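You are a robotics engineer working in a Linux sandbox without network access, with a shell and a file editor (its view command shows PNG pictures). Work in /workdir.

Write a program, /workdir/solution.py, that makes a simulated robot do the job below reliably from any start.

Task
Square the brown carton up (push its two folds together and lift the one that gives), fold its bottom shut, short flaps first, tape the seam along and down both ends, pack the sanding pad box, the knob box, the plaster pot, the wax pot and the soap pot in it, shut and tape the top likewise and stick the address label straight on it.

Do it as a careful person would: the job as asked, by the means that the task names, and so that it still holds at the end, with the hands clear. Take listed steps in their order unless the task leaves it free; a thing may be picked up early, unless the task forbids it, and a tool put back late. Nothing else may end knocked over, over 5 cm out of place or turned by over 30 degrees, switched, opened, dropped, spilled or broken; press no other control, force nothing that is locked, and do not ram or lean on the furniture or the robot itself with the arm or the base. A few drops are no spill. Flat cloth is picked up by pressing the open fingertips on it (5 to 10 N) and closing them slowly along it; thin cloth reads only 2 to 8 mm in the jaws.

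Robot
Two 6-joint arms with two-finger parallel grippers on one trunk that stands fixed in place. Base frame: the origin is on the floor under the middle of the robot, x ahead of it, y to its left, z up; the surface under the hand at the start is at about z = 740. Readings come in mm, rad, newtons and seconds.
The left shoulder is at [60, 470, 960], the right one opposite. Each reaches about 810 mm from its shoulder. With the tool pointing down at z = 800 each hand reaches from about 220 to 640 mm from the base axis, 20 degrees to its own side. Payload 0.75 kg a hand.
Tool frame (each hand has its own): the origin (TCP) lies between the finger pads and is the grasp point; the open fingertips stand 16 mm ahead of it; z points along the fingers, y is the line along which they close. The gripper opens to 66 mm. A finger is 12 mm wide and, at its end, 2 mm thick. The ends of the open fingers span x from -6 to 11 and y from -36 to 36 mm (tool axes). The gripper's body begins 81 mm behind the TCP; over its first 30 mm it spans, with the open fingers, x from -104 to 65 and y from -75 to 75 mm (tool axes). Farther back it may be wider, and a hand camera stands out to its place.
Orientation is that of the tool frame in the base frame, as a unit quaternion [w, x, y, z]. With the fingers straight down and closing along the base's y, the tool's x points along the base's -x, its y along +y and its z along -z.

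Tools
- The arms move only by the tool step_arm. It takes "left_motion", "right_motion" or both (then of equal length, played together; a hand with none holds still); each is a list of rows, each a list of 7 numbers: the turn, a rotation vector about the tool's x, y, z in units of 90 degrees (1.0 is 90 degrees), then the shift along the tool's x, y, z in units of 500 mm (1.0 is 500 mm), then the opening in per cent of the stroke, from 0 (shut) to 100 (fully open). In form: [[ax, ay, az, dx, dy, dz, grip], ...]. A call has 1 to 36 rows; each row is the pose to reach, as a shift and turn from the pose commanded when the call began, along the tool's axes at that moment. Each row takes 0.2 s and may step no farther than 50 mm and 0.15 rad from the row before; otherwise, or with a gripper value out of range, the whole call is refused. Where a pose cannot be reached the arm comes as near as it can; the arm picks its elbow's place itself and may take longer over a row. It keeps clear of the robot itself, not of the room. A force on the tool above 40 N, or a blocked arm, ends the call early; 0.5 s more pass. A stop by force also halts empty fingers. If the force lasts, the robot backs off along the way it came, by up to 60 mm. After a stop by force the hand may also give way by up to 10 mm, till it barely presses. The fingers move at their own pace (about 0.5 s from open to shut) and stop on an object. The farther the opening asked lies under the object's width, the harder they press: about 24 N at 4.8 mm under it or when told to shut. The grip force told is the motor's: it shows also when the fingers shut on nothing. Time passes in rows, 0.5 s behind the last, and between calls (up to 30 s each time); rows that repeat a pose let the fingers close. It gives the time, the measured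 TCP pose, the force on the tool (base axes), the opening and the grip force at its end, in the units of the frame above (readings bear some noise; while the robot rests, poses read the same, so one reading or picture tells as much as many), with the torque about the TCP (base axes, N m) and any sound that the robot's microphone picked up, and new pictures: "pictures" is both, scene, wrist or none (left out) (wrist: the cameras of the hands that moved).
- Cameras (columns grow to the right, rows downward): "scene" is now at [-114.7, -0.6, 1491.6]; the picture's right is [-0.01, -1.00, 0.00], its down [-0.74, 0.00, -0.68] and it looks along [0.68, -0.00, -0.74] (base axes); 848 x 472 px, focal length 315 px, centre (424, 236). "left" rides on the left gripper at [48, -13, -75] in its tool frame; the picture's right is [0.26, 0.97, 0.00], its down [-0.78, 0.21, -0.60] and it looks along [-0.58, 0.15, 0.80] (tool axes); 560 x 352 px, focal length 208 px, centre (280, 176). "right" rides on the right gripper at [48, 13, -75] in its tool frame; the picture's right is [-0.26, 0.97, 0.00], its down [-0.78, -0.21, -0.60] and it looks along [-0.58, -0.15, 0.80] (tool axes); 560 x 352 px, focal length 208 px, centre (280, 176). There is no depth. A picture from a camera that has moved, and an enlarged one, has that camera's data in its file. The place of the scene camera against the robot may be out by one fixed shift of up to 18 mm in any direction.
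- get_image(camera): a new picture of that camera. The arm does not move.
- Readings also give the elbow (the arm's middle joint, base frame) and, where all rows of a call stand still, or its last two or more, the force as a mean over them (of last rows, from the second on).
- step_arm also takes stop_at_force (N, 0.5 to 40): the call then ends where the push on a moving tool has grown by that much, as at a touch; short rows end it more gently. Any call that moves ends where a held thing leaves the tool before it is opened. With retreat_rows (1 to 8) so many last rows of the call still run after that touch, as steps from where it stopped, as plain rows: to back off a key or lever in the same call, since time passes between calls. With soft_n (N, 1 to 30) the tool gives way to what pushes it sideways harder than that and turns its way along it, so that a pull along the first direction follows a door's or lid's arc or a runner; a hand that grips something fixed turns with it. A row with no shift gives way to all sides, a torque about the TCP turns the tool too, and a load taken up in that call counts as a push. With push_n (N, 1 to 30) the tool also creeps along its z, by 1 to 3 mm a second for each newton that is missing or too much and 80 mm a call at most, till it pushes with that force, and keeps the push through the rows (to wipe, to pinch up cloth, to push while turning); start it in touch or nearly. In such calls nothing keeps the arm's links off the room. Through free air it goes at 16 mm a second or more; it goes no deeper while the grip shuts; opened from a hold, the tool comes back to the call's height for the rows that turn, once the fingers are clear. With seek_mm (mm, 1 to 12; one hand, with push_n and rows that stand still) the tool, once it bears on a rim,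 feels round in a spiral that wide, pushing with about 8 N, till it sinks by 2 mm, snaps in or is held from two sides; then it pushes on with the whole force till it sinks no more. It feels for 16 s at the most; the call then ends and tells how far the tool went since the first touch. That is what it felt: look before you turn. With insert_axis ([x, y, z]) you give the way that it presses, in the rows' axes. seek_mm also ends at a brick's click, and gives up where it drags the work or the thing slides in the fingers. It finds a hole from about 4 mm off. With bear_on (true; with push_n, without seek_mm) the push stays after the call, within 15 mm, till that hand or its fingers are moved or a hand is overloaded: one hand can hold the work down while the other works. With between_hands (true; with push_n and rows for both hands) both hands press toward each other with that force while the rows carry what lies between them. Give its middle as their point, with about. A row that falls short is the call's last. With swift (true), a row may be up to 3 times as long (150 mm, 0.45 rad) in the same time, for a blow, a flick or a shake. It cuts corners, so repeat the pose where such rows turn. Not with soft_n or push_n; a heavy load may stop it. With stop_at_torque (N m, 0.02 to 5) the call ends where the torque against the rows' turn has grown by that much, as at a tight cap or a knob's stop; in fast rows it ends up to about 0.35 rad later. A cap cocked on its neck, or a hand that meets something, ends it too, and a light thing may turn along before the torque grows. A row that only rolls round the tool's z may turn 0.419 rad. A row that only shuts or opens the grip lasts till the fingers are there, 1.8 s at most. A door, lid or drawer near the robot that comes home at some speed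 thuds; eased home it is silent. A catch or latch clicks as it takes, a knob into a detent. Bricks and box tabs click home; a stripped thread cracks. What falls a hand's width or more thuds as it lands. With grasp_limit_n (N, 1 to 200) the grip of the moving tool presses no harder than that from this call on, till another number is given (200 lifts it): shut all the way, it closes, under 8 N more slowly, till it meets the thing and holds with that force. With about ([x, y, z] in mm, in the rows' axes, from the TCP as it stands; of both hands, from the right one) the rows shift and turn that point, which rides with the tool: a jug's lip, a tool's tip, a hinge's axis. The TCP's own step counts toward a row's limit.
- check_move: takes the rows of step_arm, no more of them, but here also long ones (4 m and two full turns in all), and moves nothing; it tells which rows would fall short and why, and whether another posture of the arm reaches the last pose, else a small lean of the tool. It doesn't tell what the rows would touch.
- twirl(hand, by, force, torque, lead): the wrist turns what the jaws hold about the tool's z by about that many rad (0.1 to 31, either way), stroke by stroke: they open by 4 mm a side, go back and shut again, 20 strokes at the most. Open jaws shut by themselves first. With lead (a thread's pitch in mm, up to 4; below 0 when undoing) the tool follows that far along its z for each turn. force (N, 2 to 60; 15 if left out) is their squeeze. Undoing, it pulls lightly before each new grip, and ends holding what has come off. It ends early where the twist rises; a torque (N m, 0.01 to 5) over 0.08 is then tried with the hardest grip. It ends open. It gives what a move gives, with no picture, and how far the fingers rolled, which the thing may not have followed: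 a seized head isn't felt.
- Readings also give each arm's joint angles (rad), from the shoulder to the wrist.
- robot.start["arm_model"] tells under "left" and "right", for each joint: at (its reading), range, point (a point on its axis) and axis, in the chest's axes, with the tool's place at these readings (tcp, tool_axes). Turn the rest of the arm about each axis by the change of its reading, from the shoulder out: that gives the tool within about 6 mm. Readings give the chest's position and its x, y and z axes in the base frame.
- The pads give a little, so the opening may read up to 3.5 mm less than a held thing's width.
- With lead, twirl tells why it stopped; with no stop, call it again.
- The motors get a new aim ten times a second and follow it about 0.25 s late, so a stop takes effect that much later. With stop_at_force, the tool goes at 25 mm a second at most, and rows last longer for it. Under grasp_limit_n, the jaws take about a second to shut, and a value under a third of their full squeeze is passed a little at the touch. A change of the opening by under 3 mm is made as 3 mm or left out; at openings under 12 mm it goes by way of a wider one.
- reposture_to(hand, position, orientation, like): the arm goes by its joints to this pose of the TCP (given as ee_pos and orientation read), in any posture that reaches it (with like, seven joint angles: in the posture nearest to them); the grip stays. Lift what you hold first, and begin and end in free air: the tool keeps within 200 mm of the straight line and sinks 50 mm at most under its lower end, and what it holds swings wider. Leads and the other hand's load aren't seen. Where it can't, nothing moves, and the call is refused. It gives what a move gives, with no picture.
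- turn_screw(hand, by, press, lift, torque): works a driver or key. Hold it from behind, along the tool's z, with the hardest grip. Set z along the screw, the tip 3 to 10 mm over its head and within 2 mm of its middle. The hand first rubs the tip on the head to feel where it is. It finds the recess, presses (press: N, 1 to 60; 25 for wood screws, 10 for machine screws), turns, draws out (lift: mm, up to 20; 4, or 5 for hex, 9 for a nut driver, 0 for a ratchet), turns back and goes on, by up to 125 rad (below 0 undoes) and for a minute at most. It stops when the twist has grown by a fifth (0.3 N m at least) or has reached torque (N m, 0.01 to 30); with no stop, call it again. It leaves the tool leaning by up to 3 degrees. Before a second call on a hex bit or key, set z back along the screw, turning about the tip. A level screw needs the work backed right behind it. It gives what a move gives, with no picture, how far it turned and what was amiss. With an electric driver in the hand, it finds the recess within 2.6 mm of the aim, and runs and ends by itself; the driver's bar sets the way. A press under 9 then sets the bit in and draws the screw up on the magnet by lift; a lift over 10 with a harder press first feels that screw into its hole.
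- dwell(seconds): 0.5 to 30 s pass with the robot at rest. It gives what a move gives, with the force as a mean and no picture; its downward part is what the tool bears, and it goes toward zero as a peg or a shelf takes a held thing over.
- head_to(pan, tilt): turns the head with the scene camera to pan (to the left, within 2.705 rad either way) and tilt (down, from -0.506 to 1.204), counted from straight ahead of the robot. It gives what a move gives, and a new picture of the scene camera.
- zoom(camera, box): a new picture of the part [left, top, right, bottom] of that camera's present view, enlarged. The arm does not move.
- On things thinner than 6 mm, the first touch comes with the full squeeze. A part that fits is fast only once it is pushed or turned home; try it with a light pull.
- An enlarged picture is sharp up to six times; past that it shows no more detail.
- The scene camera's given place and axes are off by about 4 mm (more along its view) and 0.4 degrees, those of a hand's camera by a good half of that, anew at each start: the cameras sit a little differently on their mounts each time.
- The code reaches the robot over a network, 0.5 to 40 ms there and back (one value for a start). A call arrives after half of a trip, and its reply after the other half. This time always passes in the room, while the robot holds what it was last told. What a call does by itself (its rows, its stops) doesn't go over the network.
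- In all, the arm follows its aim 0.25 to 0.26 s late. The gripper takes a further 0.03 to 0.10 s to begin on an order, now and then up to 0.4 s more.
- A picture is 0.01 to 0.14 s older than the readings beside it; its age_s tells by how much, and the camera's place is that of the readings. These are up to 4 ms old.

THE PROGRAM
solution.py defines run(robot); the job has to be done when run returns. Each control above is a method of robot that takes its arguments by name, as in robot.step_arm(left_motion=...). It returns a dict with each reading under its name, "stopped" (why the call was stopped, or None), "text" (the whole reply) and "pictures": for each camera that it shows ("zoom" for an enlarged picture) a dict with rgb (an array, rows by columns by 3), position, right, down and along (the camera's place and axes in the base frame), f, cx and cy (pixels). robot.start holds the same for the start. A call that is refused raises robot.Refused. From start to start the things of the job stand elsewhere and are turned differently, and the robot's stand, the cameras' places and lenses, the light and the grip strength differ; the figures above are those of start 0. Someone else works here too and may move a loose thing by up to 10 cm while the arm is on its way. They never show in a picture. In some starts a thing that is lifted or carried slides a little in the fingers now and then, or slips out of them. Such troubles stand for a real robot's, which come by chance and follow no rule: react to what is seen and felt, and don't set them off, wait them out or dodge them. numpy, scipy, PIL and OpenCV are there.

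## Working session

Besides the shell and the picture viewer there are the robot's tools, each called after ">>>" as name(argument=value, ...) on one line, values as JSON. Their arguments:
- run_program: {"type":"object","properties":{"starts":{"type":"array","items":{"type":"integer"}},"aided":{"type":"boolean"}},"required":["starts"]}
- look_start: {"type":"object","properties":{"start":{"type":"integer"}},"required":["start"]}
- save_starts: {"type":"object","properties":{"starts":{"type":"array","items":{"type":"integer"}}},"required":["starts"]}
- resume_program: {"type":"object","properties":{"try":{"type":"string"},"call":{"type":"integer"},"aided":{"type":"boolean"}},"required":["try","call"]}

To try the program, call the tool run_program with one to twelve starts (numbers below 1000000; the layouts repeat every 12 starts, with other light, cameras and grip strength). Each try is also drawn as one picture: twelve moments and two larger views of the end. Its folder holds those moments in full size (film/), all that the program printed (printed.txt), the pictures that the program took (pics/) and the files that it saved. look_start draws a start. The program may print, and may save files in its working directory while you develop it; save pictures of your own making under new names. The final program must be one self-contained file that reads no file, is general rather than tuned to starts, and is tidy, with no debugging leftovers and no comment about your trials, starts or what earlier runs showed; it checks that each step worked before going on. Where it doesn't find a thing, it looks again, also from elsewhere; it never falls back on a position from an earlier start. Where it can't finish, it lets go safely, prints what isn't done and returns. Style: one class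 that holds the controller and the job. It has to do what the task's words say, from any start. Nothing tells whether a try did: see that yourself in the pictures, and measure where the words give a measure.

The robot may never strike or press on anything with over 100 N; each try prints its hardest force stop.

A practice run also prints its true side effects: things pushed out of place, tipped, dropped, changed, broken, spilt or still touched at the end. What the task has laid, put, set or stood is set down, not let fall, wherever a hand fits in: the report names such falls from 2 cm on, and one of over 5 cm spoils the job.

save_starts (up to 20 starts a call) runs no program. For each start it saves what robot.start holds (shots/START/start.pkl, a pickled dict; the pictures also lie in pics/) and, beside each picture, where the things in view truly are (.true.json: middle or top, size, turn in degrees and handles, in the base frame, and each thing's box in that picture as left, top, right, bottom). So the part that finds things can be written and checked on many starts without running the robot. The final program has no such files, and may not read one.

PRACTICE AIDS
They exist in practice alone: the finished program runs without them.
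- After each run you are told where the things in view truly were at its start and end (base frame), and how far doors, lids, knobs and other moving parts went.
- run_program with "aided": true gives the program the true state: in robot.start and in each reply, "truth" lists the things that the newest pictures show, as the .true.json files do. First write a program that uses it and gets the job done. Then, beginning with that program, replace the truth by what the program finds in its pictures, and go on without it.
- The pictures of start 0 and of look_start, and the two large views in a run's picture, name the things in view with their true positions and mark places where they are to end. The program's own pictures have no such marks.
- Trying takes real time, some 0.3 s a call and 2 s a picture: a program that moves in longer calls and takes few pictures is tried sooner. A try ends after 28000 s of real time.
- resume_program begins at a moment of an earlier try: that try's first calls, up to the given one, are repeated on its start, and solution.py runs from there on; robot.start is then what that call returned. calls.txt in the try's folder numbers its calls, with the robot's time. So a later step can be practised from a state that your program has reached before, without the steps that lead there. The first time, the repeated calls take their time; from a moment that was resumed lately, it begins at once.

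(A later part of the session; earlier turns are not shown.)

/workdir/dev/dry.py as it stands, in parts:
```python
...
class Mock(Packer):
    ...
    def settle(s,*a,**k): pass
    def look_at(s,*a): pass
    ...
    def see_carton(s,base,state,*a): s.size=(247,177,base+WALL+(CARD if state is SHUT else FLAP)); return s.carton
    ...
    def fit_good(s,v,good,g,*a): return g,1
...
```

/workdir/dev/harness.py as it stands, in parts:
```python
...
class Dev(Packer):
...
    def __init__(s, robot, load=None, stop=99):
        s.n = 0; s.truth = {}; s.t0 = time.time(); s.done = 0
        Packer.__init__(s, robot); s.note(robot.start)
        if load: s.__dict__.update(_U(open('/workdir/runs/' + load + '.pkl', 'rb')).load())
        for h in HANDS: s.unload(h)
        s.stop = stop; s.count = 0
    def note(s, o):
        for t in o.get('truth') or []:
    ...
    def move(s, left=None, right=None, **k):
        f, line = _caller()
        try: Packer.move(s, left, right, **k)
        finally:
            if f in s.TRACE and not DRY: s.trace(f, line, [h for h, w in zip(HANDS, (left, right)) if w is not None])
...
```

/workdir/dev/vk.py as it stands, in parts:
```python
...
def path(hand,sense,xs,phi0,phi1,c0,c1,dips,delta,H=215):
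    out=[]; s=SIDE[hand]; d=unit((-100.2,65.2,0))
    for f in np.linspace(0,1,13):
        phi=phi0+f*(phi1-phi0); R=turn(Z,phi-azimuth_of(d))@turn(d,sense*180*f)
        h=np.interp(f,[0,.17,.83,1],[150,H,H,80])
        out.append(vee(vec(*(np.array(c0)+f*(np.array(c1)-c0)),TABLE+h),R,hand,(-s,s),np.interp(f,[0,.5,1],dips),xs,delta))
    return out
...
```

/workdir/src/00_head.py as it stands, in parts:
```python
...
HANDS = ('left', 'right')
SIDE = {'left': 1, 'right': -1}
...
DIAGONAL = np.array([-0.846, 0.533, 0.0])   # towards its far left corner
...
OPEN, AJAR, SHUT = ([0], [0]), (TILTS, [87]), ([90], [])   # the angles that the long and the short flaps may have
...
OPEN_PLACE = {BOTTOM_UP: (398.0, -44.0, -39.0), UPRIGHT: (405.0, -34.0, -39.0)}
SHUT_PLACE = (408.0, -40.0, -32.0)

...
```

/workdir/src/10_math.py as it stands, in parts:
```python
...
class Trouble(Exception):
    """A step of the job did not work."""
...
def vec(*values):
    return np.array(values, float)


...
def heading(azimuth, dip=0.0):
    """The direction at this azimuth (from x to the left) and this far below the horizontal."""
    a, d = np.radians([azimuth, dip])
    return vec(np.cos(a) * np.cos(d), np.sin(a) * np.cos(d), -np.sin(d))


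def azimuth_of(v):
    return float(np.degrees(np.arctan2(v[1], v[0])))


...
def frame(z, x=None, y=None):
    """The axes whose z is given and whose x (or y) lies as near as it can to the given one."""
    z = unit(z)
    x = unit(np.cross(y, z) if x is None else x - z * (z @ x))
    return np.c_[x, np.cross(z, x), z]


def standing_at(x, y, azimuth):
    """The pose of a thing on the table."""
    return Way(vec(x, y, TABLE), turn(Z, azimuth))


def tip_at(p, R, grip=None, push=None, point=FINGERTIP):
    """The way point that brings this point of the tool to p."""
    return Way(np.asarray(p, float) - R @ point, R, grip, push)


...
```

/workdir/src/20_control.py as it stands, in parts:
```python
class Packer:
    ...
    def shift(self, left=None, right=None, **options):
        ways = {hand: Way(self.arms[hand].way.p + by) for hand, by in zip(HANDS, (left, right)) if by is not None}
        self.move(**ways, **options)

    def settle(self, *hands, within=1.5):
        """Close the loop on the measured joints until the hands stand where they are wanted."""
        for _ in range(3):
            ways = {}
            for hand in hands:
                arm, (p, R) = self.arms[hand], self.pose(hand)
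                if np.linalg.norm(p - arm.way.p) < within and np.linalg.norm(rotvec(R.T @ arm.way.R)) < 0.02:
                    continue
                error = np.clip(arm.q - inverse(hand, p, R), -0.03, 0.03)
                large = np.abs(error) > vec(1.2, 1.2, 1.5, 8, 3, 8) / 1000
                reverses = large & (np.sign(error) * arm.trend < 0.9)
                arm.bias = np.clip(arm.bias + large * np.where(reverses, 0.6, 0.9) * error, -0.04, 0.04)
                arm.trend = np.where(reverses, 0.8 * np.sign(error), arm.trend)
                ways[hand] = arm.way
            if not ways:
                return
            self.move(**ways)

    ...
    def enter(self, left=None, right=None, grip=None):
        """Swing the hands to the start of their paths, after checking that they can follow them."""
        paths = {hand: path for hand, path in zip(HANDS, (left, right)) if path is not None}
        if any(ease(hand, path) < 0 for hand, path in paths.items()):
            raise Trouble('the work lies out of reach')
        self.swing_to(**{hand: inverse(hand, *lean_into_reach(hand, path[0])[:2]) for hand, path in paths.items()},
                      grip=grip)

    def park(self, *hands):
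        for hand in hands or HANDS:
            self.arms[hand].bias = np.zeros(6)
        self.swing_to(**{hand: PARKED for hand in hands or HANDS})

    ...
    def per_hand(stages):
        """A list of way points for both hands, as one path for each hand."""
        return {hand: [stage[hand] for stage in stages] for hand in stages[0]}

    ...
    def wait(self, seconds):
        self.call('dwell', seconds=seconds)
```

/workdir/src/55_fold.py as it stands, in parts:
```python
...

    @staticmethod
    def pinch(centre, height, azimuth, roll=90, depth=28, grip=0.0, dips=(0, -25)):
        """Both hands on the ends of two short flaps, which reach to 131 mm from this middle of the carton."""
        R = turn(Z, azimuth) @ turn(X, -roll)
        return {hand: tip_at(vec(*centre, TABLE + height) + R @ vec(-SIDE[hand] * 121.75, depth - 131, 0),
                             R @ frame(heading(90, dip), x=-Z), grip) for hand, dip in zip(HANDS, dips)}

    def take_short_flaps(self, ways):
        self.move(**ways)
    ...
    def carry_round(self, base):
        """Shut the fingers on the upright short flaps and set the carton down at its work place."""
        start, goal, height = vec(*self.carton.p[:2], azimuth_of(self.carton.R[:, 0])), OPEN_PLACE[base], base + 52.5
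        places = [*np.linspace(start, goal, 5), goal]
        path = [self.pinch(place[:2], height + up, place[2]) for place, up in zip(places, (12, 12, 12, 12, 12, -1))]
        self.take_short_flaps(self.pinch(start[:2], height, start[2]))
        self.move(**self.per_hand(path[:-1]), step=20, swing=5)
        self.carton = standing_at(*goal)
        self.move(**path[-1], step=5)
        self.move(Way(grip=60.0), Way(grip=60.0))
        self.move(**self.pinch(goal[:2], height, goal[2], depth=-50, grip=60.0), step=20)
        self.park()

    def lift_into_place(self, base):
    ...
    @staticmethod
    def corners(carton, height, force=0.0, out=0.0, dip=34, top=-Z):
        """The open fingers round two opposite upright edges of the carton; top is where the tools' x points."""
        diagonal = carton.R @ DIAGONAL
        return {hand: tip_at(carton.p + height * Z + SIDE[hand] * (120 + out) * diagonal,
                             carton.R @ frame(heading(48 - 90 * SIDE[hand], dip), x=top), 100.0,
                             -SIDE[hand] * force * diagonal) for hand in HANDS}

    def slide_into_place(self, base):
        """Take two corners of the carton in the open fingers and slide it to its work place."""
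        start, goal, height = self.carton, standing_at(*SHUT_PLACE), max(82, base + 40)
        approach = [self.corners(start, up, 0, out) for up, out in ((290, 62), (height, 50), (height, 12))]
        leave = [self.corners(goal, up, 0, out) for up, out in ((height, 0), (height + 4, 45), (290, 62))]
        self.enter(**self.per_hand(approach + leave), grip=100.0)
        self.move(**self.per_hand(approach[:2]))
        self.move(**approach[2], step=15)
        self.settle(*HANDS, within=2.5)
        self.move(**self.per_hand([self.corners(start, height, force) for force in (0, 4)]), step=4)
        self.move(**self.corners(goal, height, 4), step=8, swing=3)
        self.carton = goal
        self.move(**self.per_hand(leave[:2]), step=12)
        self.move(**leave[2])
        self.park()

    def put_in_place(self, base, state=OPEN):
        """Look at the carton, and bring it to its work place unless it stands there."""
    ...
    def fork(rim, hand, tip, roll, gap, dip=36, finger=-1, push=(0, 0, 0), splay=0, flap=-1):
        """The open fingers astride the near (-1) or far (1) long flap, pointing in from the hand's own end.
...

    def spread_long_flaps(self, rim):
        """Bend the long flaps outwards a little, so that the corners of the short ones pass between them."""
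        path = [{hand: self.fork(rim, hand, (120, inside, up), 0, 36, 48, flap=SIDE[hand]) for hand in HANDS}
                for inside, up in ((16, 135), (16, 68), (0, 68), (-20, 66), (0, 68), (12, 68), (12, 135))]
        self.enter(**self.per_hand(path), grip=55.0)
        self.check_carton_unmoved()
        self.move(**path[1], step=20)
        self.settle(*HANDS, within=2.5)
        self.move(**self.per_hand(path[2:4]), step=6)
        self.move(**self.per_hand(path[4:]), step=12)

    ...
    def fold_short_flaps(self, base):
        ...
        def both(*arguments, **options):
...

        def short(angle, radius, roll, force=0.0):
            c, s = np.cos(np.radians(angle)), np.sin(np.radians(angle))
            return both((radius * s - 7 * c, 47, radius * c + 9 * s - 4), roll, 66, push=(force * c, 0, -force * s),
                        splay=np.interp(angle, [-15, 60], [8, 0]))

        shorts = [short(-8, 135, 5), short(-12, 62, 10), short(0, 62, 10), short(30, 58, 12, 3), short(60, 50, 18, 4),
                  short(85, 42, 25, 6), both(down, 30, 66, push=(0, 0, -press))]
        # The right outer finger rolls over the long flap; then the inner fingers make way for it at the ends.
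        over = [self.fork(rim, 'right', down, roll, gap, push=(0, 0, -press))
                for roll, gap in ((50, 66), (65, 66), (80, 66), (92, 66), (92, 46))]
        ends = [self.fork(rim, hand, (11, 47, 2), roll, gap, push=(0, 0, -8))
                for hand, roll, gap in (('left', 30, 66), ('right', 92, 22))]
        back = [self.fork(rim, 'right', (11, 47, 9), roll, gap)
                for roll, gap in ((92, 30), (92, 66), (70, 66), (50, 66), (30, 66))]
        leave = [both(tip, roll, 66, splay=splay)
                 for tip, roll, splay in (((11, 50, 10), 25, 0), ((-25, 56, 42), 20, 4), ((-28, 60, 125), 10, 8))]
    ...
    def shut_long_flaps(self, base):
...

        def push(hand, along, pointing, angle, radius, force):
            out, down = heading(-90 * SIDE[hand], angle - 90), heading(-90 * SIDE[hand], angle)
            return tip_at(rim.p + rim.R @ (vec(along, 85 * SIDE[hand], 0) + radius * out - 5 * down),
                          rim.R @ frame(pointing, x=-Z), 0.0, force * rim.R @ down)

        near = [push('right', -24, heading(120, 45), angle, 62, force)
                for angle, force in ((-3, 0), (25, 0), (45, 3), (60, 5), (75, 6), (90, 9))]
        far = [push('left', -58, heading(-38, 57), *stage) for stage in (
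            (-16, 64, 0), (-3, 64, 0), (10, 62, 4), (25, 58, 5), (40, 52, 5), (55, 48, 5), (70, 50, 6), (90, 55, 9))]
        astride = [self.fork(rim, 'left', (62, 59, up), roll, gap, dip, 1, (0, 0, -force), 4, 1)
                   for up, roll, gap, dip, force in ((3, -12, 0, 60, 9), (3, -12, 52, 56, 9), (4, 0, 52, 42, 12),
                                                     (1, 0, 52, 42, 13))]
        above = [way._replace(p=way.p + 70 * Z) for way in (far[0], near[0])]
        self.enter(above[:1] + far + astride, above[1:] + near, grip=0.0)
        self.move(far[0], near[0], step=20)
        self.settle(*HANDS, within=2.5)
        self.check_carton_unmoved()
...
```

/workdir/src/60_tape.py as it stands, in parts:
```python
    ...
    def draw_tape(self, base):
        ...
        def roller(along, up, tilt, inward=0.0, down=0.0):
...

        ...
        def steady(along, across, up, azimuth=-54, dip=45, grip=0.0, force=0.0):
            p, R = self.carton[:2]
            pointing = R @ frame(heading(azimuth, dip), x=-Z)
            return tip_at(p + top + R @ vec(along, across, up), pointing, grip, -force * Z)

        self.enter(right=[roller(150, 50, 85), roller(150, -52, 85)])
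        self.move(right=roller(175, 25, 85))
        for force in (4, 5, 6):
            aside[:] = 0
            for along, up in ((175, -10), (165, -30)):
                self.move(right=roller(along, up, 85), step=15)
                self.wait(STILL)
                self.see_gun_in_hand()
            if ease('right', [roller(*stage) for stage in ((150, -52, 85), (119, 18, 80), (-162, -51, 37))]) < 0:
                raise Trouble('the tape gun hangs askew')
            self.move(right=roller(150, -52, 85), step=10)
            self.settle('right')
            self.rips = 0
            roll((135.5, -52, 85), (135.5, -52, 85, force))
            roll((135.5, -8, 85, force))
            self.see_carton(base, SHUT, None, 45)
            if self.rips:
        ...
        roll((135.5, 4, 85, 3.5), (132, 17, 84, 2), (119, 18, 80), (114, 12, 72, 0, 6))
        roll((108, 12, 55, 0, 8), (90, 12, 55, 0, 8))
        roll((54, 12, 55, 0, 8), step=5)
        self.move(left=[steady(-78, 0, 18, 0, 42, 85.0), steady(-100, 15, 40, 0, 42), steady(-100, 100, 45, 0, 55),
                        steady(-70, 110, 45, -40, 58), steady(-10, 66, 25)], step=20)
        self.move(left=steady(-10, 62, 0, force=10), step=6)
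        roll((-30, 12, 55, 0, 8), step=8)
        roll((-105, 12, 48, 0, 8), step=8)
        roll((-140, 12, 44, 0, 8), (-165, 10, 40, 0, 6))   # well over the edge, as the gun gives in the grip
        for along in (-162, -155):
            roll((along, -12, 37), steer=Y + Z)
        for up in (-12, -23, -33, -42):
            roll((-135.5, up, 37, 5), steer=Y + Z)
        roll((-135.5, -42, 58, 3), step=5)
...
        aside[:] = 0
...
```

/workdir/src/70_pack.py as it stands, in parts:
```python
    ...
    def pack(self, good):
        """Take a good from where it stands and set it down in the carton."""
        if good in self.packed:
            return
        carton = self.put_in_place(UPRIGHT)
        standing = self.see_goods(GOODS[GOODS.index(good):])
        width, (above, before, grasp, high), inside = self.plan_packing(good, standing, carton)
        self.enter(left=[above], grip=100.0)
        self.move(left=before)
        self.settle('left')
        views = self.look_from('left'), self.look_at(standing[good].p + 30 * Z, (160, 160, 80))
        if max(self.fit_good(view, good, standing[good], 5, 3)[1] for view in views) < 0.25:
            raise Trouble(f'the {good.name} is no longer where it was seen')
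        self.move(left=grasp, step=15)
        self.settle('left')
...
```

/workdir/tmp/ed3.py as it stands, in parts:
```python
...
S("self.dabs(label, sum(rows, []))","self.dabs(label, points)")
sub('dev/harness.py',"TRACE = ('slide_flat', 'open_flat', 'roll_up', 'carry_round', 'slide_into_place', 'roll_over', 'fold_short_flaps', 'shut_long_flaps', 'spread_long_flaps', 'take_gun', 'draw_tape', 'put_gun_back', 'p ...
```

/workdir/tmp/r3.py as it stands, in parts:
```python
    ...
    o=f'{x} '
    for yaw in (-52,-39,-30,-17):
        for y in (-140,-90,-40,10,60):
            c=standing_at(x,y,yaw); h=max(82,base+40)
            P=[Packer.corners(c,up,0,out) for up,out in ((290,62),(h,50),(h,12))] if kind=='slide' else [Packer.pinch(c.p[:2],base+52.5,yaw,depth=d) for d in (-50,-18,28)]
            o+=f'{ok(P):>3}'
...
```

```bash
cd /workdir; cat > tmp/ed4.py <<'E'
import sys; sys.path.insert(0,'dev'); from ed import *
S("""    def spread_long_flaps(self, rim):""",'''    @staticmethod
    def on_flap(rim, flap, along, pointing, angle, radius, force=0.0):
        """The shut fingers on the outside of the near (-1) or far (1) long flap, so far from its hinge."""
        out, down = heading(-90 * flap, angle - 90), heading(-90 * flap, angle)
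        return tip_at(rim.p + rim.R @ (vec(along, 85 * flap, 0) + radius * out - 5 * down),
                      rim.R @ frame(heading(*pointing), x=-Z), 0.0, force * rim.R @ down)

    def spread_long_flaps(self, rim):''')
B("        # The right outer finger rolls over","        self.park()\n        self.see_carton(base, AJAR)","""        # The right outer finger rolls the long flap over the short ones; the left hand then creases it right down.
        over = [self.fork(rim, 'right', down, roll, gap, push=(0, 0, -press))
                for roll, gap in ((30, 66), (50, 66), (65, 66), (80, 66), (92, 66), (92, 44))]
        out = self.per_hand([both((20, 48, 4), 30, 66), both((-26, 52, 20), 25, 66, splay=3)])
        crease = [self.on_flap(rim, -1, along, (0, 45), *stage) for along, *stage in (
            (-146, 15, 80), (-68, 25, 66), (-68, 40, 58), (-68, 54, 55), (-68, 72, 55, 4), (-68, 90, 55, 8))]
        self.spread_long_flaps(rim)
        self.move(**self.per_hand(shorts[:2]))
        self.settle(*HANDS, within=2.5)
        self.move(**self.per_hand(shorts[2:]), step=10)
        self.move(right=over, swing=4, ramp=True)
        self.move(left=out['left'], step=8)
        self.move(left=crease[:3], step=15)
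        self.settle('left', within=2.5)
        self.move(left=crease[3], step=5)
        self.move(right=over[::-1], swing=5, ramp=True)
        self.move(right=out['right'], step=8)
        self.move(left=crease[4:], step=5)
        self.move(right=self.fork(rim, 'right', (-28, 60, 125), 10, 66, splay=8), step=20)
        self.wait(8)
        self.move(left=crease[:0:-1], step=8)
        self.shift(vec(-30, 40, 80), vec(-30, -70, 20))
""")
B("""
        def push(hand, along, pointing""","            (-16, 64, 0), (-3, 64, 0)","""        near = [self.on_flap(rim, -1, -24, (120, 45), angle, 62, force)
                for angle, force in ((-3, 0), (25, 0), (45, 2), (60, 4), (75, 6), (90, 9))]
        far = [self.on_flap(rim, 1, -58, (-38, 57), *stage) for stage in (
""")
# slide from any azimuth
B("    def corners(carton, height, force","    def slide_into_place",'''    def corners(carton, height, force=0.0, out=0.0, dip=34, top=-Z, askew=0.0):
        """The open fingers round two opposite upright edges of the carton; top is where the tools' x points."""
        diagonal = carton.R @ DIAGONAL
        return {hand: tip_at(carton.p + height * Z + SIDE[hand] * (120 + out) * diagonal,
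                             carton.R @ frame(heading(48 + askew - 90 * SIDE[hand], dip), x=top), 100.0,
                             -SIDE[hand] * force * diagonal) for hand in HANDS}

''')
B("        start, goal, height = self.carton, standing_at(*SHUT_PLACE)","        self.carton = goal\n","""        start, goal, height = self.carton, standing_at(*SHUT_PLACE), max(82, base + 40)
        askew = np.clip(-34 - azimuth_of(start.R[:, 0]), -20, 0)   # keeps the wrists within their limits

        def corners(carton, *arguments):
            return self.corners(carton, *arguments, askew=askew if carton is start else -4)

        approach = [corners(start, up, 0, out) for up, out in ((290, 62), (height, 50), (height, 12))]
        leave = [corners(goal, up, 0, out) for up, out in ((height, 0), (height + 4, 45), (290, 62))]
        self.enter(**self.per_hand(approach + leave), grip=100.0)
        self.move(**self.per_hand(approach[:2]))
        self.move(**approach[2], step=15)
        self.settle(*HANDS, within=2.5)
        self.move(**self.per_hand([corners(start, height, force) for force in (0, 4)]), step=4)
        self.move(**corners(goal, height, 4), step=8, swing=3)
""")
S("SHUT_PLACE = (408.0, -40.0, -32.0)","SHUT_PLACE = (408.0, -46.0, -31.0)")
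# settle
S("""                error = np.clip(arm.q - inverse""","""                if np.linalg.norm(p - arm.way.p) > 20:
                    raise Trouble(f'something is in the way of the {hand} hand')
                error = np.clip(arm.q - inverse""")
# goods close up
S("""        width, (above, before, grasp, high), inside""","""        standing[good], _ = self.fit_good(self.look_at(standing[good].p + 30 * Z, (160, 160, 80)), good,
                                          standing[good], 35)
        width, (above, before, grasp, high), inside""")
# left wall
S("(-162, -51, 37))]) < 0","(-162, -50, 20))]) < 0")
B("        roll((-140, 12, 44, 0, 8), (-165","        aside[:] = 0\n        self.move(left=steady(-10, 90","""        # On the left end the gun gives in the grip, and the less so the flatter it is held.
        roll((-140, 12, 44, 0, 8), (-162, 10, 38, 0, 6))
        for along, tilt in ((-160, 28), (-152, 20)):
            roll((along, -14, tilt), steer=Y + Z)
        for up in (-14, -26, -38, -49):
            roll((-135.5, up, 20, 4), steer=Y + Z)
        roll((-135.5, -46, 40, 3), (-135.5, -44, 58, 3), step=5)
        self.move(right=[roller(-175, -32, 65), roller(-200, 16, 74)], step=10)
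""")
sub('dev/harness.py',"TRACE = ('fold_short_flaps', 'shut_long_flaps', 'draw_tape', 'pack', 'lay_label', 'press_label', 'lower_into_carton')","TRACE = ('fold_short_flaps', 'draw_tape')")
E
python tmp/ed4.py;  awk 'length>120{print FILENAME": "FNR}' src/*.py; for pl in "408.0, -46.0, -31.0" "395.0, -34.0, -35.0" "395.0, -56.0, -27.0"; do sed -i "s/^SHUT_PLACE = .*/SHUT_PLACE = ($pl)/" src/00_head.py; echo "=== $pl"; python dev/dry.py 6 2>&1 | grep -v "tom up\|ad box\|feeder" | cut -c1-150 | head -14; done;  sed -i "s/^SHUT_PLACE = .*/SHUT_PLACE = (408.0, -46.0, -31.0)/" src/00_head.py; sed -i 's/Packer.corners(c,up,0,out)/Packer.corners(c,up,0,out,askew=np.clip(-34-yaw,-20,0))/; s/(-52,-39,-30,-17)/(-39,-27,-17,-5)/' tmp/r3.py; python tmp/r3.py | head -12
```

```text
=== 408.0, -46.0, -31.0
6    goal [436.  92.] -90 t 878 calls 319
bottom shut_long_flaps:1218 HANDS 6:14
he top shut_long_flaps:1218 HANDS 6:14
he top draw_tape:1308 right leaflet swing 6:15
he top draw_tape:1341 right deck 6:10
he top draw_tape:1342 right deck 6:16
carton lay_label:1538 right deck 6:11
=== 395.0, -34.0, -35.0
6    goal [436.  92.] -90 Trying to shut and tape the top: the tape gun hangs askew.
Trying to shut and tape the top: the tape gun hangs askew.
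Trying to shut and tape the top: the tape gun hangs askew.
Trying to shut and tape the top: the tape gun hangs askew.
Trying to shut and tape the top: the tape gun hangs askew.
Not done: shut and tape the top, lay the label on the carton, press the label on
t 1091 calls 416
bottom shut_long_flaps:1218 HANDS 6:14
he top shut_long_flaps:1218 HANDS 6:14
=== 395.0, -56.0, -27.0
6    goal [436.  92.] -90 t 879 calls 319
bottom shut_long_flaps:1218 HANDS 6:14
he top shut_long_flaps:1218 HANDS 6:14
he top draw_tape:1308 right leaflet swing 6:18
he top draw_tape:1341 right deck 6:7
he top draw_tape:1342 right deck 6:10
he top draw_tape:1343 right deck 6:18
carton lay_label:1534 right limit4 6:0.06
carton lay_label:1538 right limit4 6:0.05
carton lay_label:1538 right deck 6:11
carton lay_label:1551 right limit4 6:0.05
carton lay_label:1552 right limit4 6:0.05
slide 83.0   cols y=-140..60; rows x; blocks yaw -52 -39 -30 -17
330   .  .  .  .  . |  .  .  .  .  . |  l  l  .  .  . |  .  .  l  l  l |
370   .  .  .  .  . |  .  .  .  .  . |  .  .  .  .  . |  l  l  l  l  . |
410   .  .  .  .  . |  .  .  .  .  . |  .  .  .  .  . |  l  l  l  .  r |
450   .  .  .  .  . |  .  .  .  .  . |  .  .  .  .  . |  l lr  r  r  r |
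500   .  .  .  .  . |  .  .  .  .  . |  .  .  .  r  r |  r  r  r  r  r |
slide 0.0   cols y=-140..60; rows x; blocks yaw -52 -39 -30 -17
330   .  .  .  .  . |  .  .  .  .  l |  l  l  l  l  l |  .  l  l  l  l |
370   .  .  .  .  . |  .  .  .  .  . |  .  .  .  .  . |  l  l  l  l  l |
410   .  .  .  .  . |  .  .  .  .  . |  .  .  .  .  . |  l  l  l lr lr |
450   .  .  .  .  . |  .  .  .  .  . |  .  .  .  .  r | lr lr  r  r  r |
500   .  .  .  .  . |  .  .  .  r  r |  r  r  r  r  r |  r  r  r  r  r |
```

```bash
cd /workdir && ls src dev tmp | head -120 && wc -l src/*.py && cat src/00_head.py src/10_math.py
```

```text
dev:
cal.py
cal2.py
cal3.py
calo.py
cs.py
cs2.py
cs3.py
dry.py
e1.py
e2.py
e3.py
ed.py
geo.py
gw.py
gw2.py
harness.py
hy.py
hy2.py
lay.py
lays.py
lg.sh
lib.py
lk.py
mk.sh
mont.py
off.py
ov.py
ov2.py
pk.py
pk2.py
rect.py
sm.sh
st.py
t.py
t2.py
t3.py
t4.py
t5.py
t6.py
t7.py
tp.sh
vk.py
vk2.py
vk3.py

src:
00_head.py
10_math.py
20_control.py
30_sight.py
40_find.py
50_square.py
55_fold.py
60_tape.py
70_pack.py
90_run.py

tmp:
55_fold_036.py
a.png
a.txt
b.png
b.txt
cal.pkl
cal0.pkl
cal1.pkl
cal10.pkl
cal11.pkl
cal2.pkl
cal3.pkl
cal4.pkl
cal5.pkl
cal7.pkl
cal8.pkl
cal9.pkl
e.py
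ed1.py
ed2.py
ed3.py
ed4.py
g1.py
g2.py
g3.py
g4.py
g5.py
g6.py
g7.py
goodviews.pkl
l1.py
l2.py
log.txt
m.jpg
m.png
m0.png
m1.png
m2.png
o0.png
o1.png
o10.png
o11.png
o2.png
o3.png
o4.png
o5.png
o7.png
o8.png
o9.png
ortho.png
p.py
p2.py
p3.py
p4.py
p5.py
r1.py
r2.py
r3.py
src_070
src_072
src_old
   70 src/00_head.py
  207 src/10_math.py
  212 src/20_control.py
  153 src/30_sight.py
  211 src/40_find.py
  108 src/50_square.py
  265 src/55_fold.py
  153 src/60_tape.py
  247 src/70_pack.py
    4 src/90_run.py
 1630 total
"""Make up a carton, pack it, tape it shut and label it with a two-armed robot.

Lengths are in mm, forces in N and angles in degrees; only joint angles are in rad.
"""
import re
from collections import namedtuple
from contextlib import suppress
from itertools import product
from types import SimpleNamespace

import cv2
import numpy as np
from scipy.spatial.transform import Rotation

X, Y, Z = np.eye(3)
HANDS = ('left', 'right')
SIDE = {'left': 1, 'right': -1}
TABLE = 740.0
WALL, FLAP, CARD = 103.5, 85.5, 3.5      # the carton's height, and what upright or shut flaps add to it
BOTTOM_UP, UPRIGHT = 83.0, 0.0           # how much higher the carton stands on its flaps, and on its bottom
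DIAGONAL = np.array([-0.846, 0.533, 0.0])   # towards its far left corner
TILTS = np.arange(0, 91, 5)
OPEN, AJAR, SHUT = ([0], [0]), (TILTS, [87]), ([90], [])   # the angles that the long and the short flaps may have
# Where both arms reach all of the carton (x, y, azimuth): while it is open, and once its short flaps are down.
OPEN_PLACE = {BOTTOM_UP: (398.0, -44.0, -39.0), UPRIGHT: (405.0, -34.0, -39.0)}
SHUT_PLACE = (408.0, -46.0, -31.0)

# The goods. place is where each goes in the carton: along, across and above the table. The hand barely fits
# between the flaps, so it points in at yaw from the carton's length and at lean from the vertical.
Thing = namedtuple('Thing', 'name size round colour place yaw lean', defaults=(None,) * 4)
GOODS = (Thing('sanding pad box', (85, 50, 34), False, (70, 110, 55), (69, 0, 7), 0, 28),
         Thing('knob box', (50, 45, 40), False, (150, 52, 40), (72, 0, 41), 0, 28),
         Thing('plaster pot', (54, 54, 62), True, (212, 204, 186), (-8, 43, 3.5), 66, 34),
         Thing('wax pot', (54, 54, 40), True, (198, 160, 60), (-64, -2, 7), 5, -8),
         Thing('soap pot', (42, 42, 68), True, (66, 115, 160), (-7, -40, 3.5), -68, 30))
BOARD = TABLE + 9                        # the goods stand on it

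# The tape gun, in its own axes: x from the handle to the head, z along the roll's axle.
HANDLE, ROLLER, ROLL = np.array([[-48.0, -18.5, 0.0], [141.5, -50.5, 0.0], [38.0, 9.5, 0.0]])
GUN_PARTS = ((Thing('roll', (106, 106, 56), True), (38, 9.5, -29)),
             (Thing('handle', (130, 22, 43), False), (-88, -18.5, -29)))

# The label's outline, and that of its head end while the hand still holds its foot up.
LABEL = np.array([[-57, 38, 0], [57, 38, 0], [57, -38, 0], [-57, -38, 0], [-57, 38, 0.0]])
LABEL_HEAD = np.array([[-20, 38, 3], [57, 38, 0], [57, -38, 3], [-20, -38, 6.0]])
LABEL_PLACE = np.array([10, -42, WALL + 2])   # on the near long flap

RED, WHITE = (165, 35, 30), (225, 222, 220)
CARD_EDGE = 0.012                        # the contrast at which an edge of card against card counts

# The arms.
SHOULDER = np.array([60.0, 470.0, 960.0])
UPPER_ARM = np.array([59.55, 0.0, 300.0])
FOREARM, WRIST_TO_TOOL = 300.0, 199.7
SPAN = 597.0                                          # the most that is asked from the shoulder to the wrist
TOOL_IN_WRIST = np.array([[0.0, 0, 1], [0, 1, 0], [-1, 0, 0]])
JOINT_MIN = np.array([-3.0, -1.77, 0.35, -3.0, 0.15, -3.0])   # short of a straight elbow or wrist
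JOINT_MAX = np.array([3.0, 1.17, 3.05, 3.0, 2.15, 3.0])
DEAD_BAND = np.array([4, 10, 5, 3, 2, 6]) / 1000      # rad that a joint trails its command
STIFFNESS = np.array([55, 280, 280, 25, 100, 25.0])   # N m per rad
FINGERTIP = np.array([2.0, 0.0, 16.0])                # in the tool's axes
HAND_CAMERA = np.array([48.0, 0.0, -75.0])
STILL = 1.0                                           # seconds until a picture shows a moved arm at rest
PARKED = np.radians([-30, -35, 130, 0, 85, 0])
OUTSTRETCHED = np.radians([18, -15, 100, 0, 35, -85])   # where the right wrist can turn from one side to the other
CALIBRATION_POSES = np.radians([
    [34, 44, 43, -20, 95, -118], [38, -9, 127, -28, 30, -89], [9, 1, 112, 13, 65, -72],
    [55, 5, 105, -30, 73, -33], [30, 25, 76, 35, 98, 31], [21, 17, 107, 64, 38, 64],
    [25, 35, 58, 25, 82, 134]])

# A pose of the tool with the opening (per cent) and the force to exert; None keeps the last value.
Way = namedtuple('Way', 'p R grip push', defaults=(None,) * 4)
# A picture and its camera; the columns of axes are right, down and along.
View = namedtuple('View', 'rgb origin axes f centre')
# How a thing looks, in its own axes: its edges, points of it that have a colour, and the edges that each flap may have.
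Shape = namedtuple('Shape', 'lines spots colour flaps', defaults=(None, None, ()))
# The pose of the lifted tape gun in the tool's axes.
GUN_IN_HAND = Way(np.array([46.8, -18.0, 30.8]), np.array([[0.6756, 0, 0.7373], [0, -1, 0], [0.7373, 0, -0.6756]]))


class Trouble(Exception):
    """A step of the job did not work."""


class Stopped(Trouble):
    """A move did not run to its end."""


def vec(*values):
    return np.array(values, float)


def unit(v):
    return np.asarray(v, float) / np.linalg.norm(v)


def turn(axis, degrees):
    return Rotation.from_rotvec(unit(axis) * np.radians(degrees)).as_matrix()


def rotvec(R):
    return Rotation.from_matrix(R).as_rotvec()


def from_rotvec(v):
    return Rotation.from_rotvec(v).as_matrix()


def heading(azimuth, dip=0.0):
    """The direction at this azimuth (from x to the left) and this far below the horizontal."""
    a, d = np.radians([azimuth, dip])
    return vec(np.cos(a) * np.cos(d), np.sin(a) * np.cos(d), -np.sin(d))


def azimuth_of(v):
    return float(np.degrees(np.arctan2(v[1], v[0])))


def wrap(degrees, period=360.0):
    return (degrees + period / 2) % period - period / 2


def frame(z, x=None, y=None):
    """The axes whose z is given and whose x (or y) lies as near as it can to the given one."""
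    z = unit(z)
    x = unit(np.cross(y, z) if x is None else x - z * (z @ x))
    return np.c_[x, np.cross(z, x), z]


def standing_at(x, y, azimuth):
    """The pose of a thing on the table."""
    return Way(vec(x, y, TABLE), turn(Z, azimuth))


def tip_at(p, R, grip=None, push=None, point=FINGERTIP):
    """The way point that brings this point of the tool to p."""
    return Way(np.asarray(p, float) - R @ point, R, grip, push)


def about(i, rad):
    """The rotation about coordinate axis i."""
    c, s, j, k = np.cos(rad), np.sin(rad), (i + 1) % 3, (i + 2) % 3
    R = np.eye(3)
    R[j, j], R[j, k], R[k, j], R[k, k] = c, -s, s, c
    return R


def forward(hand, q):
    """The tool's pose at these joint angles."""
    s = -SIDE[hand]
    upper = about(2, s * q[0]) @ about(1, q[1])
    fore = upper @ about(1, q[2] - np.pi / 2)
    last = fore @ about(0, s * q[3]) @ about(1, q[4]) @ about(0, s * q[5])
    wrist = SHOULDER * vec(1, -s, 1) + upper @ UPPER_ARM + fore[:, 0] * FOREARM
    return wrist + last[:, 0] * WRIST_TO_TOOL, last @ TOOL_IN_WRIST


def inverse(hand, p, R):
    """The joint angles for a pose, with the elbow up and the wrist bent down; limits are not looked at."""
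    s = -SIDE[hand]
    wrist = p - R[:, 2] * WRIST_TO_TOOL - SHOULDER * vec(1, -s, 1)
    swivel, out = np.arctan2(wrist[1], wrist[0]), np.hypot(wrist[0], wrist[1])
    upper, span = np.linalg.norm(UPPER_ARM), np.linalg.norm(wrist)
    cosine = (upper ** 2 + span ** 2 - FOREARM ** 2) / (2 * upper * span)
    if abs(cosine) > 1:
        raise Trouble(f'the {hand} arm cannot reach {np.round(p)}')
    lean = np.arctan2(out, wrist[2]) - np.arccos(cosine) - np.arctan2(UPPER_ARM[0], UPPER_ARM[2])
    elbow = about(1, lean) @ UPPER_ARM
    pitch = np.arctan2(elbow[2] - wrist[2], out - elbow[0])
    M = (about(2, swivel) @ about(1, pitch)).T @ R @ TOOL_IN_WRIST.T
    return vec(s * swivel, lean, pitch + np.pi / 2 - lean, s * np.arctan2(M[1, 0], -M[2, 0]),
               np.arccos(np.clip(M[0, 0], -1, 1)), s * np.arctan2(M[0, 1], M[0, 2]))


def lean_into_reach(hand, way, point=0 * Z):
    """The way point, leant a little about this point of the tool where the arm would be stretched out."""
    pivot = way.p + way.R @ point
    wrist, shoulder = way.p - way.R[:, 2] * WRIST_TO_TOOL - pivot, SHOULDER * vec(1, SIDE[hand], 1) - pivot
    a, b = np.linalg.norm(wrist), np.linalg.norm(shoulder)
    now, most = np.arccos(np.clip(vec(wrist @ shoulder, (a * a + b * b - SPAN ** 2) / 2) / (a * b), -1, 1))
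    if now <= most:
        return way
    R = from_rotvec(unit(np.cross(wrist, shoulder)) * min(now - most, 0.2)) @ way.R
    return way._replace(p=pivot - R @ point, R=R)


def ease(hand, path):
    """How far, in rad, the arm stays from its limits along a path; below zero it cannot follow it."""
    poses = [path[0][:2]]
    for way in path[1:]:
        p, R = poses[-1]
        spin = rotvec(R.T @ way.R)
        count = int(max(np.linalg.norm(way.p - p) / 25, np.linalg.norm(spin) / 0.12)) + 1
        poses += [(p + f * (way.p - p), R @ from_rotvec(f * spin)) for f in np.arange(1, count + 1) / count]
    try:
        q = np.unwrap([inverse(hand, *lean_into_reach(hand, Way(p, R))[:2]) for p, R in poses], axis=0)
    except Trouble:
        return -1.0
    return min((q - JOINT_MIN).min(), (JOINT_MAX - q).min())


def jacobian(hand, q, point):
    """The shift in m of a point of the tool for each rad of each joint."""
    places = np.array([p + R @ point for p, R in (forward(hand, q + d) for d in np.eye(7, 6) * 1e-5)])
    return (places[:6] - places[6]).T * 100


def project(view, points):
    d = (np.asarray(points, float) - view.origin) @ view.axes
    return view.centre + view.f * d[..., :2] / np.maximum(d[..., 2:], 1e-3)


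def cast(view, pixels, z):
    """Where the rays through these pixels meet the height z."""
    d = (np.asarray(pixels, float) - view.centre) / view.f
    d = np.concatenate([d, np.ones_like(d[..., :1])], -1) @ view.axes.T
    return view.origin + d * ((z - view.origin[2]) / d[..., 2])[..., None]


def sample(image, pixels):
    """The image at a two-dimensional array of pixel places; zero outside it."""
    return cv2.remap(image, pixels.astype(np.float32) - 0.5, None, cv2.INTER_LINEAR)


def chain(*points):
    """The lines from each point to the next."""
    return list(zip(points, points[1:]))


def ring(centre, radius, first=0.0, last=360.0, count=12):
    return [centre + radius * heading(azimuth) for azimuth in np.linspace(first, last, count + 1)]


def rectangle(centre, length, width):
    return [centre + vec(x * length, y * width, 0) / 2 for x, y in ((-1, -1), (1, -1), (1, 1), (-1, 1), (-1, -1))]


def box_edges(corners, eye):
    """The edges that are seen from eye of an upright box with these top corners round the z axis."""
    lines = chain(*corners)
    for a, b in chain(*corners):
        if (eye - a)[:2] @ (a + b)[:2] > 0:
            lines += chain(a, a - a * Z, b - b * Z, b)
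    return lines


def flap_edges(side, height, angles):
    """The edges, at each angle, of the flap that is hinged at this height on the carton's side at this azimuth."""
    out, half = (85, 122) if side % 180 else (120, 82)
    along, edges = half * heading(side + 90), []
    for angle in angles:
        hinge = out * heading(side) + (height - 1) * Z + CARD * heading(side, -angle)
        end = hinge + 85 * heading(side, -90 - angle)
        edges.append(chain(hinge - along, end - along, end + along, hinge + along, hinge - along))
    return np.array(edges)


def hand_outline(gap):
    """Points on the underside of the gripper, in the tool's axes."""
    fingers = [(x * (6 + back / 3), y * (gap / 2 + 2 + 0.36 * back), -back)
               for x, y, back in product((-1, 0, 1), (-1, 1), range(0, 80, 10))]
    rail = product((-24, 20), range(-75, 76, 15), [-88])
    cameras = [*product((38, 63), (-25, 0, 25), [-82]), *product([-103], (-22, 22), [-112])]
    return FINGERTIP + [*fingers, *rail, *cameras]


def room_round(things, points):
    """How near a set of points comes to any of these pairs of a standing thing and its pose."""
    room = np.inf
    for thing, pose in things:
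        x, y, z = np.moveaxis((points - pose.p) @ pose.R, -1, 0)
        length, width, height = thing.size
        beside = np.hypot(x, y) - length / 2 if thing.round else np.maximum(abs(x) - length / 2, abs(y) - width / 2)
        room = np.minimum(room, np.maximum(beside, z - height).min(-1))
    return room
```

```bash
cd /workdir && cat src/60_tape.py
```

```text
    # ---------------------------------------------------------------- taping

    @staticmethod
    def over_handle(gun, height, ahead=0.0, grip=None):
        """The right hand over the lying gun's handle, with its large camera towards the handle's end."""
        return Way(gun.p + gun.R @ (HANDLE + vec(ahead, 0, height)), frame(-Z, x=gun.R[:, 0]), grip)

    def take_gun(self):
        """Lift the gun by its handle; its head sinks until the handle rests against the gripper."""
        for _ in range(3):
            gun = self.see_gun()
            self.enter(right=[self.over_handle(gun, height) for height in (230, -6)], grip=70.0)
            self.move(right=self.over_handle(gun, 70))
            self.settle('right')
            seen = self.gun_below(gun)
            if seen:
                gun = seen
                self.move(right=self.over_handle(gun, -6), step=12)
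                self.settle('right')
                self.move(right=Way(grip=0.0))
                if 17 < self.width('right') < 27:
                    break
                self.move(right=Way(grip=70.0))
            self.move(right=self.over_handle(gun, 230))
            self.park('right')
        else:
            raise Trouble('the tape gun could not be gripped')
        self.gun, self.held = self.gun or gun, GUN_IN_HAND
        self.load('right', self.put_gun_back)
        path = [self.over_handle(gun, *stage) for stage in ((60, 15), (120, 45), (165, 75), (260, 75))]
        self.move(right=path, step=12)
        self.move(right=Way(R=turn(gun.R[:, 1], -32) @ path[-1].R))
        self.move(right=5 * [Way()], grasp_limit_n=14)
        self.move(right=5 * [Way()], grasp_limit_n=200)
        arm = self.arms['right']
        arm.contact, arm.weight, arm.bias = self.held.p + self.held.R @ ROLLER, 4.0, np.zeros(6)

    def gun_way(self, roller, travel, tilt, push=0 * Z):
        """The way point that holds the gun's roller there, with the handle leading at this tilt."""
        s, c = np.sin(np.radians(tilt)), np.cos(np.radians(tilt))
        R = np.c_[-s * Z - c * travel, c * Z - s * travel, np.cross(Z, travel)] @ self.held.R.T
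        return tip_at(roller, R, None, push, self.arms['right'].contact)

    def put_gun_back(self):
        """Set the gun's head on the table and lower the handle until the gun lies where it lay."""
        gun = self.gun
        path = [self.over_handle(gun, height, 72) for height in (260, 165, 135)]
        self.enter(right=path)
        self.move(right=path[1], step=20)
        self.settle('right', within=3)
        self.move(right=path[2], step=8)
        self.arms['right'].weight = 0.0
        self.move(right=[self.over_handle(gun, *stage) for stage in ((92, 33), (46, 6), (8, -6))], step=10)
        self.settle('right', within=3)
        self.move(right=self.over_handle(gun, -4, -8), step=4)
        self.move(right=Way(grip=70.0))
        self.unload('right')
        self.gun = None
        self.move(right=self.over_handle(gun, 200), step=25)
        self.park('right')

    def draw_tape(self, base):
        """Roll the tape up the right end, along the seam and down the left end, and tear it off there."""
        top, aside = (base + WALL + 2) * Z, np.zeros(3)

        def roller(along, up, tilt, inward=0.0, down=0.0):
            p, R = self.carton[:2]
            return self.gun_way(p + top + R @ (vec(along, 0, up) + aside), -R[:, 0], tilt,
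                                R @ vec(-np.sign(along) * inward, 0, -down))

        def roll(*stages, step=4, steer=Y):
            self.move(right=[roller(*stage) for stage in stages], step=step)
            reached = (self.point('right', self.arms['right'].contact) - self.carton.p - top) @ self.carton.R
            aside[:] = np.clip(aside - 0.7 * steer * (reached - stages[-1][1] * Z), -22, 22)

        def steady(along, across, up, azimuth=-54, dip=45, grip=0.0, force=0.0):
            p, R = self.carton[:2]
            pointing = R @ frame(heading(azimuth, dip), x=-Z)
            return tip_at(p + top + R @ vec(along, across, up), pointing, grip, -force * Z)

        self.enter(right=[roller(150, 50, 85), roller(150, -52, 85)])
        self.move(right=roller(175, 25, 85))
        for force in (4, 5, 6):
            aside[:] = 0
            for along, up in ((175, -10), (165, -30)):
                self.move(right=roller(along, up, 85), step=15)
                self.wait(STILL)
                self.see_gun_in_hand()
            if ease('right', [roller(*stage) for stage in ((150, -52, 85), (119, 18, 80), (-162, -50, 20))]) < 0:
                raise Trouble('the tape gun hangs askew')
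            self.move(right=roller(150, -52, 85), step=10)
            self.settle('right')
            self.rips = 0
            roll((135.5, -52, 85), (135.5, -52, 85, force))
            roll((135.5, -8, 85, force))
            self.see_carton(base, SHUT, None, 45)
            if self.rips:
                break
        else:
            raise Trouble('the tape does not take hold')
        roll((135.5, 4, 85, 3.5), (132, 17, 84, 2), (119, 18, 80), (114, 12, 72, 0, 6))
        roll((108, 12, 55, 0, 8), (90, 12, 55, 0, 8))
        roll((54, 12, 55, 0, 8), step=5)
        self.move(left=[steady(-78, 0, 18, 0, 42, 85.0), steady(-100, 15, 40, 0, 42), steady(-100, 100, 45, 0, 55),
                        steady(-70, 110, 45, -40, 58), steady(-10, 66, 25)], step=20)
        self.move(left=steady(-10, 62, 0, force=10), step=6)
        roll((-30, 12, 55, 0, 8), step=8)
        roll((-105, 12, 48, 0, 8), step=8)
        # On the left end the gun gives in the grip, and the less so the flatter it is held.
        roll((-140, 12, 44, 0, 8), (-162, 10, 38, 0, 6))
        for along, tilt in ((-160, 28), (-152, 20)):
            roll((along, -14, tilt), steer=Y + Z)
        for up in (-14, -26, -38, -49):
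            roll((-135.5, up, 20, 4), steer=Y + Z)
        roll((-135.5, -46, 40, 3), (-135.5, -44, 58, 3), step=5)
        self.move(right=[roller(-175, -32, 65), roller(-200, 16, 74)], step=10)
        aside[:] = 0
        self.move(left=steady(-10, 90, 40), right=roller(-190, 45, 78))
        self.shift(left=vec(-20, 150, 60))
        self.park('left')
        self.move(right=roller(150, 50, 85))

    @staticmethod
    def seam(base):
        return [(along, 0, base + WALL + 2) for along in range(-114, 115, 6)]

    @staticmethod
    def tape_seen(view, carton, track):
        """For each point of a line on the carton, whether it is more orange than the card on both sides."""
        points = np.array(track)[:, None] + np.outer((-48, -40, -10, -5, 5, 10, 40, 48), Y)
        colours = sample(cv2.blur(view.rgb, (3, 3)), project(view, carton.p + points @ carton.R.T)) + 10.0
        orange = np.log(colours[..., 0] / colours[..., 2])
        return np.median(orange[:, 2:6], 1) - np.median(orange[:, [0, 1, 6, 7]], 1) > 0.45

    def check_tape(self, base):
        """See that the tape lies along the whole seam and down both ends."""
        carton, top = self.see_carton(base, SHUT), base + WALL + 2
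        left, right = ([(along, 0, top - depth) for depth in range(8, 42, 4)] for along in (-123.5, 123.5))
        near = self.look_at(carton.p + top * Z, (290, 290, 120))
        behind = self.look_towards('right', carton.p + carton.R @ right[3], azimuth_of(carton.R[:, 0]) + 140, 35, 160)
        parts = ('seam', near, self.seam(base)), ('left end', near, left), ('right end', behind, right)
        for part, view, track in parts:
            if (~self.tape_seen(view, carton, track)).sum() > 1:
                raise Trouble(f'tape is missing on the {part}')

    def seal(self, base):
        """Shut the long flaps and tape them."""
        self.shut_long_flaps(base)
        self.take_gun()
        self.draw_tape(base)
        self.put_gun_back()
        self.check_tape(base)
```

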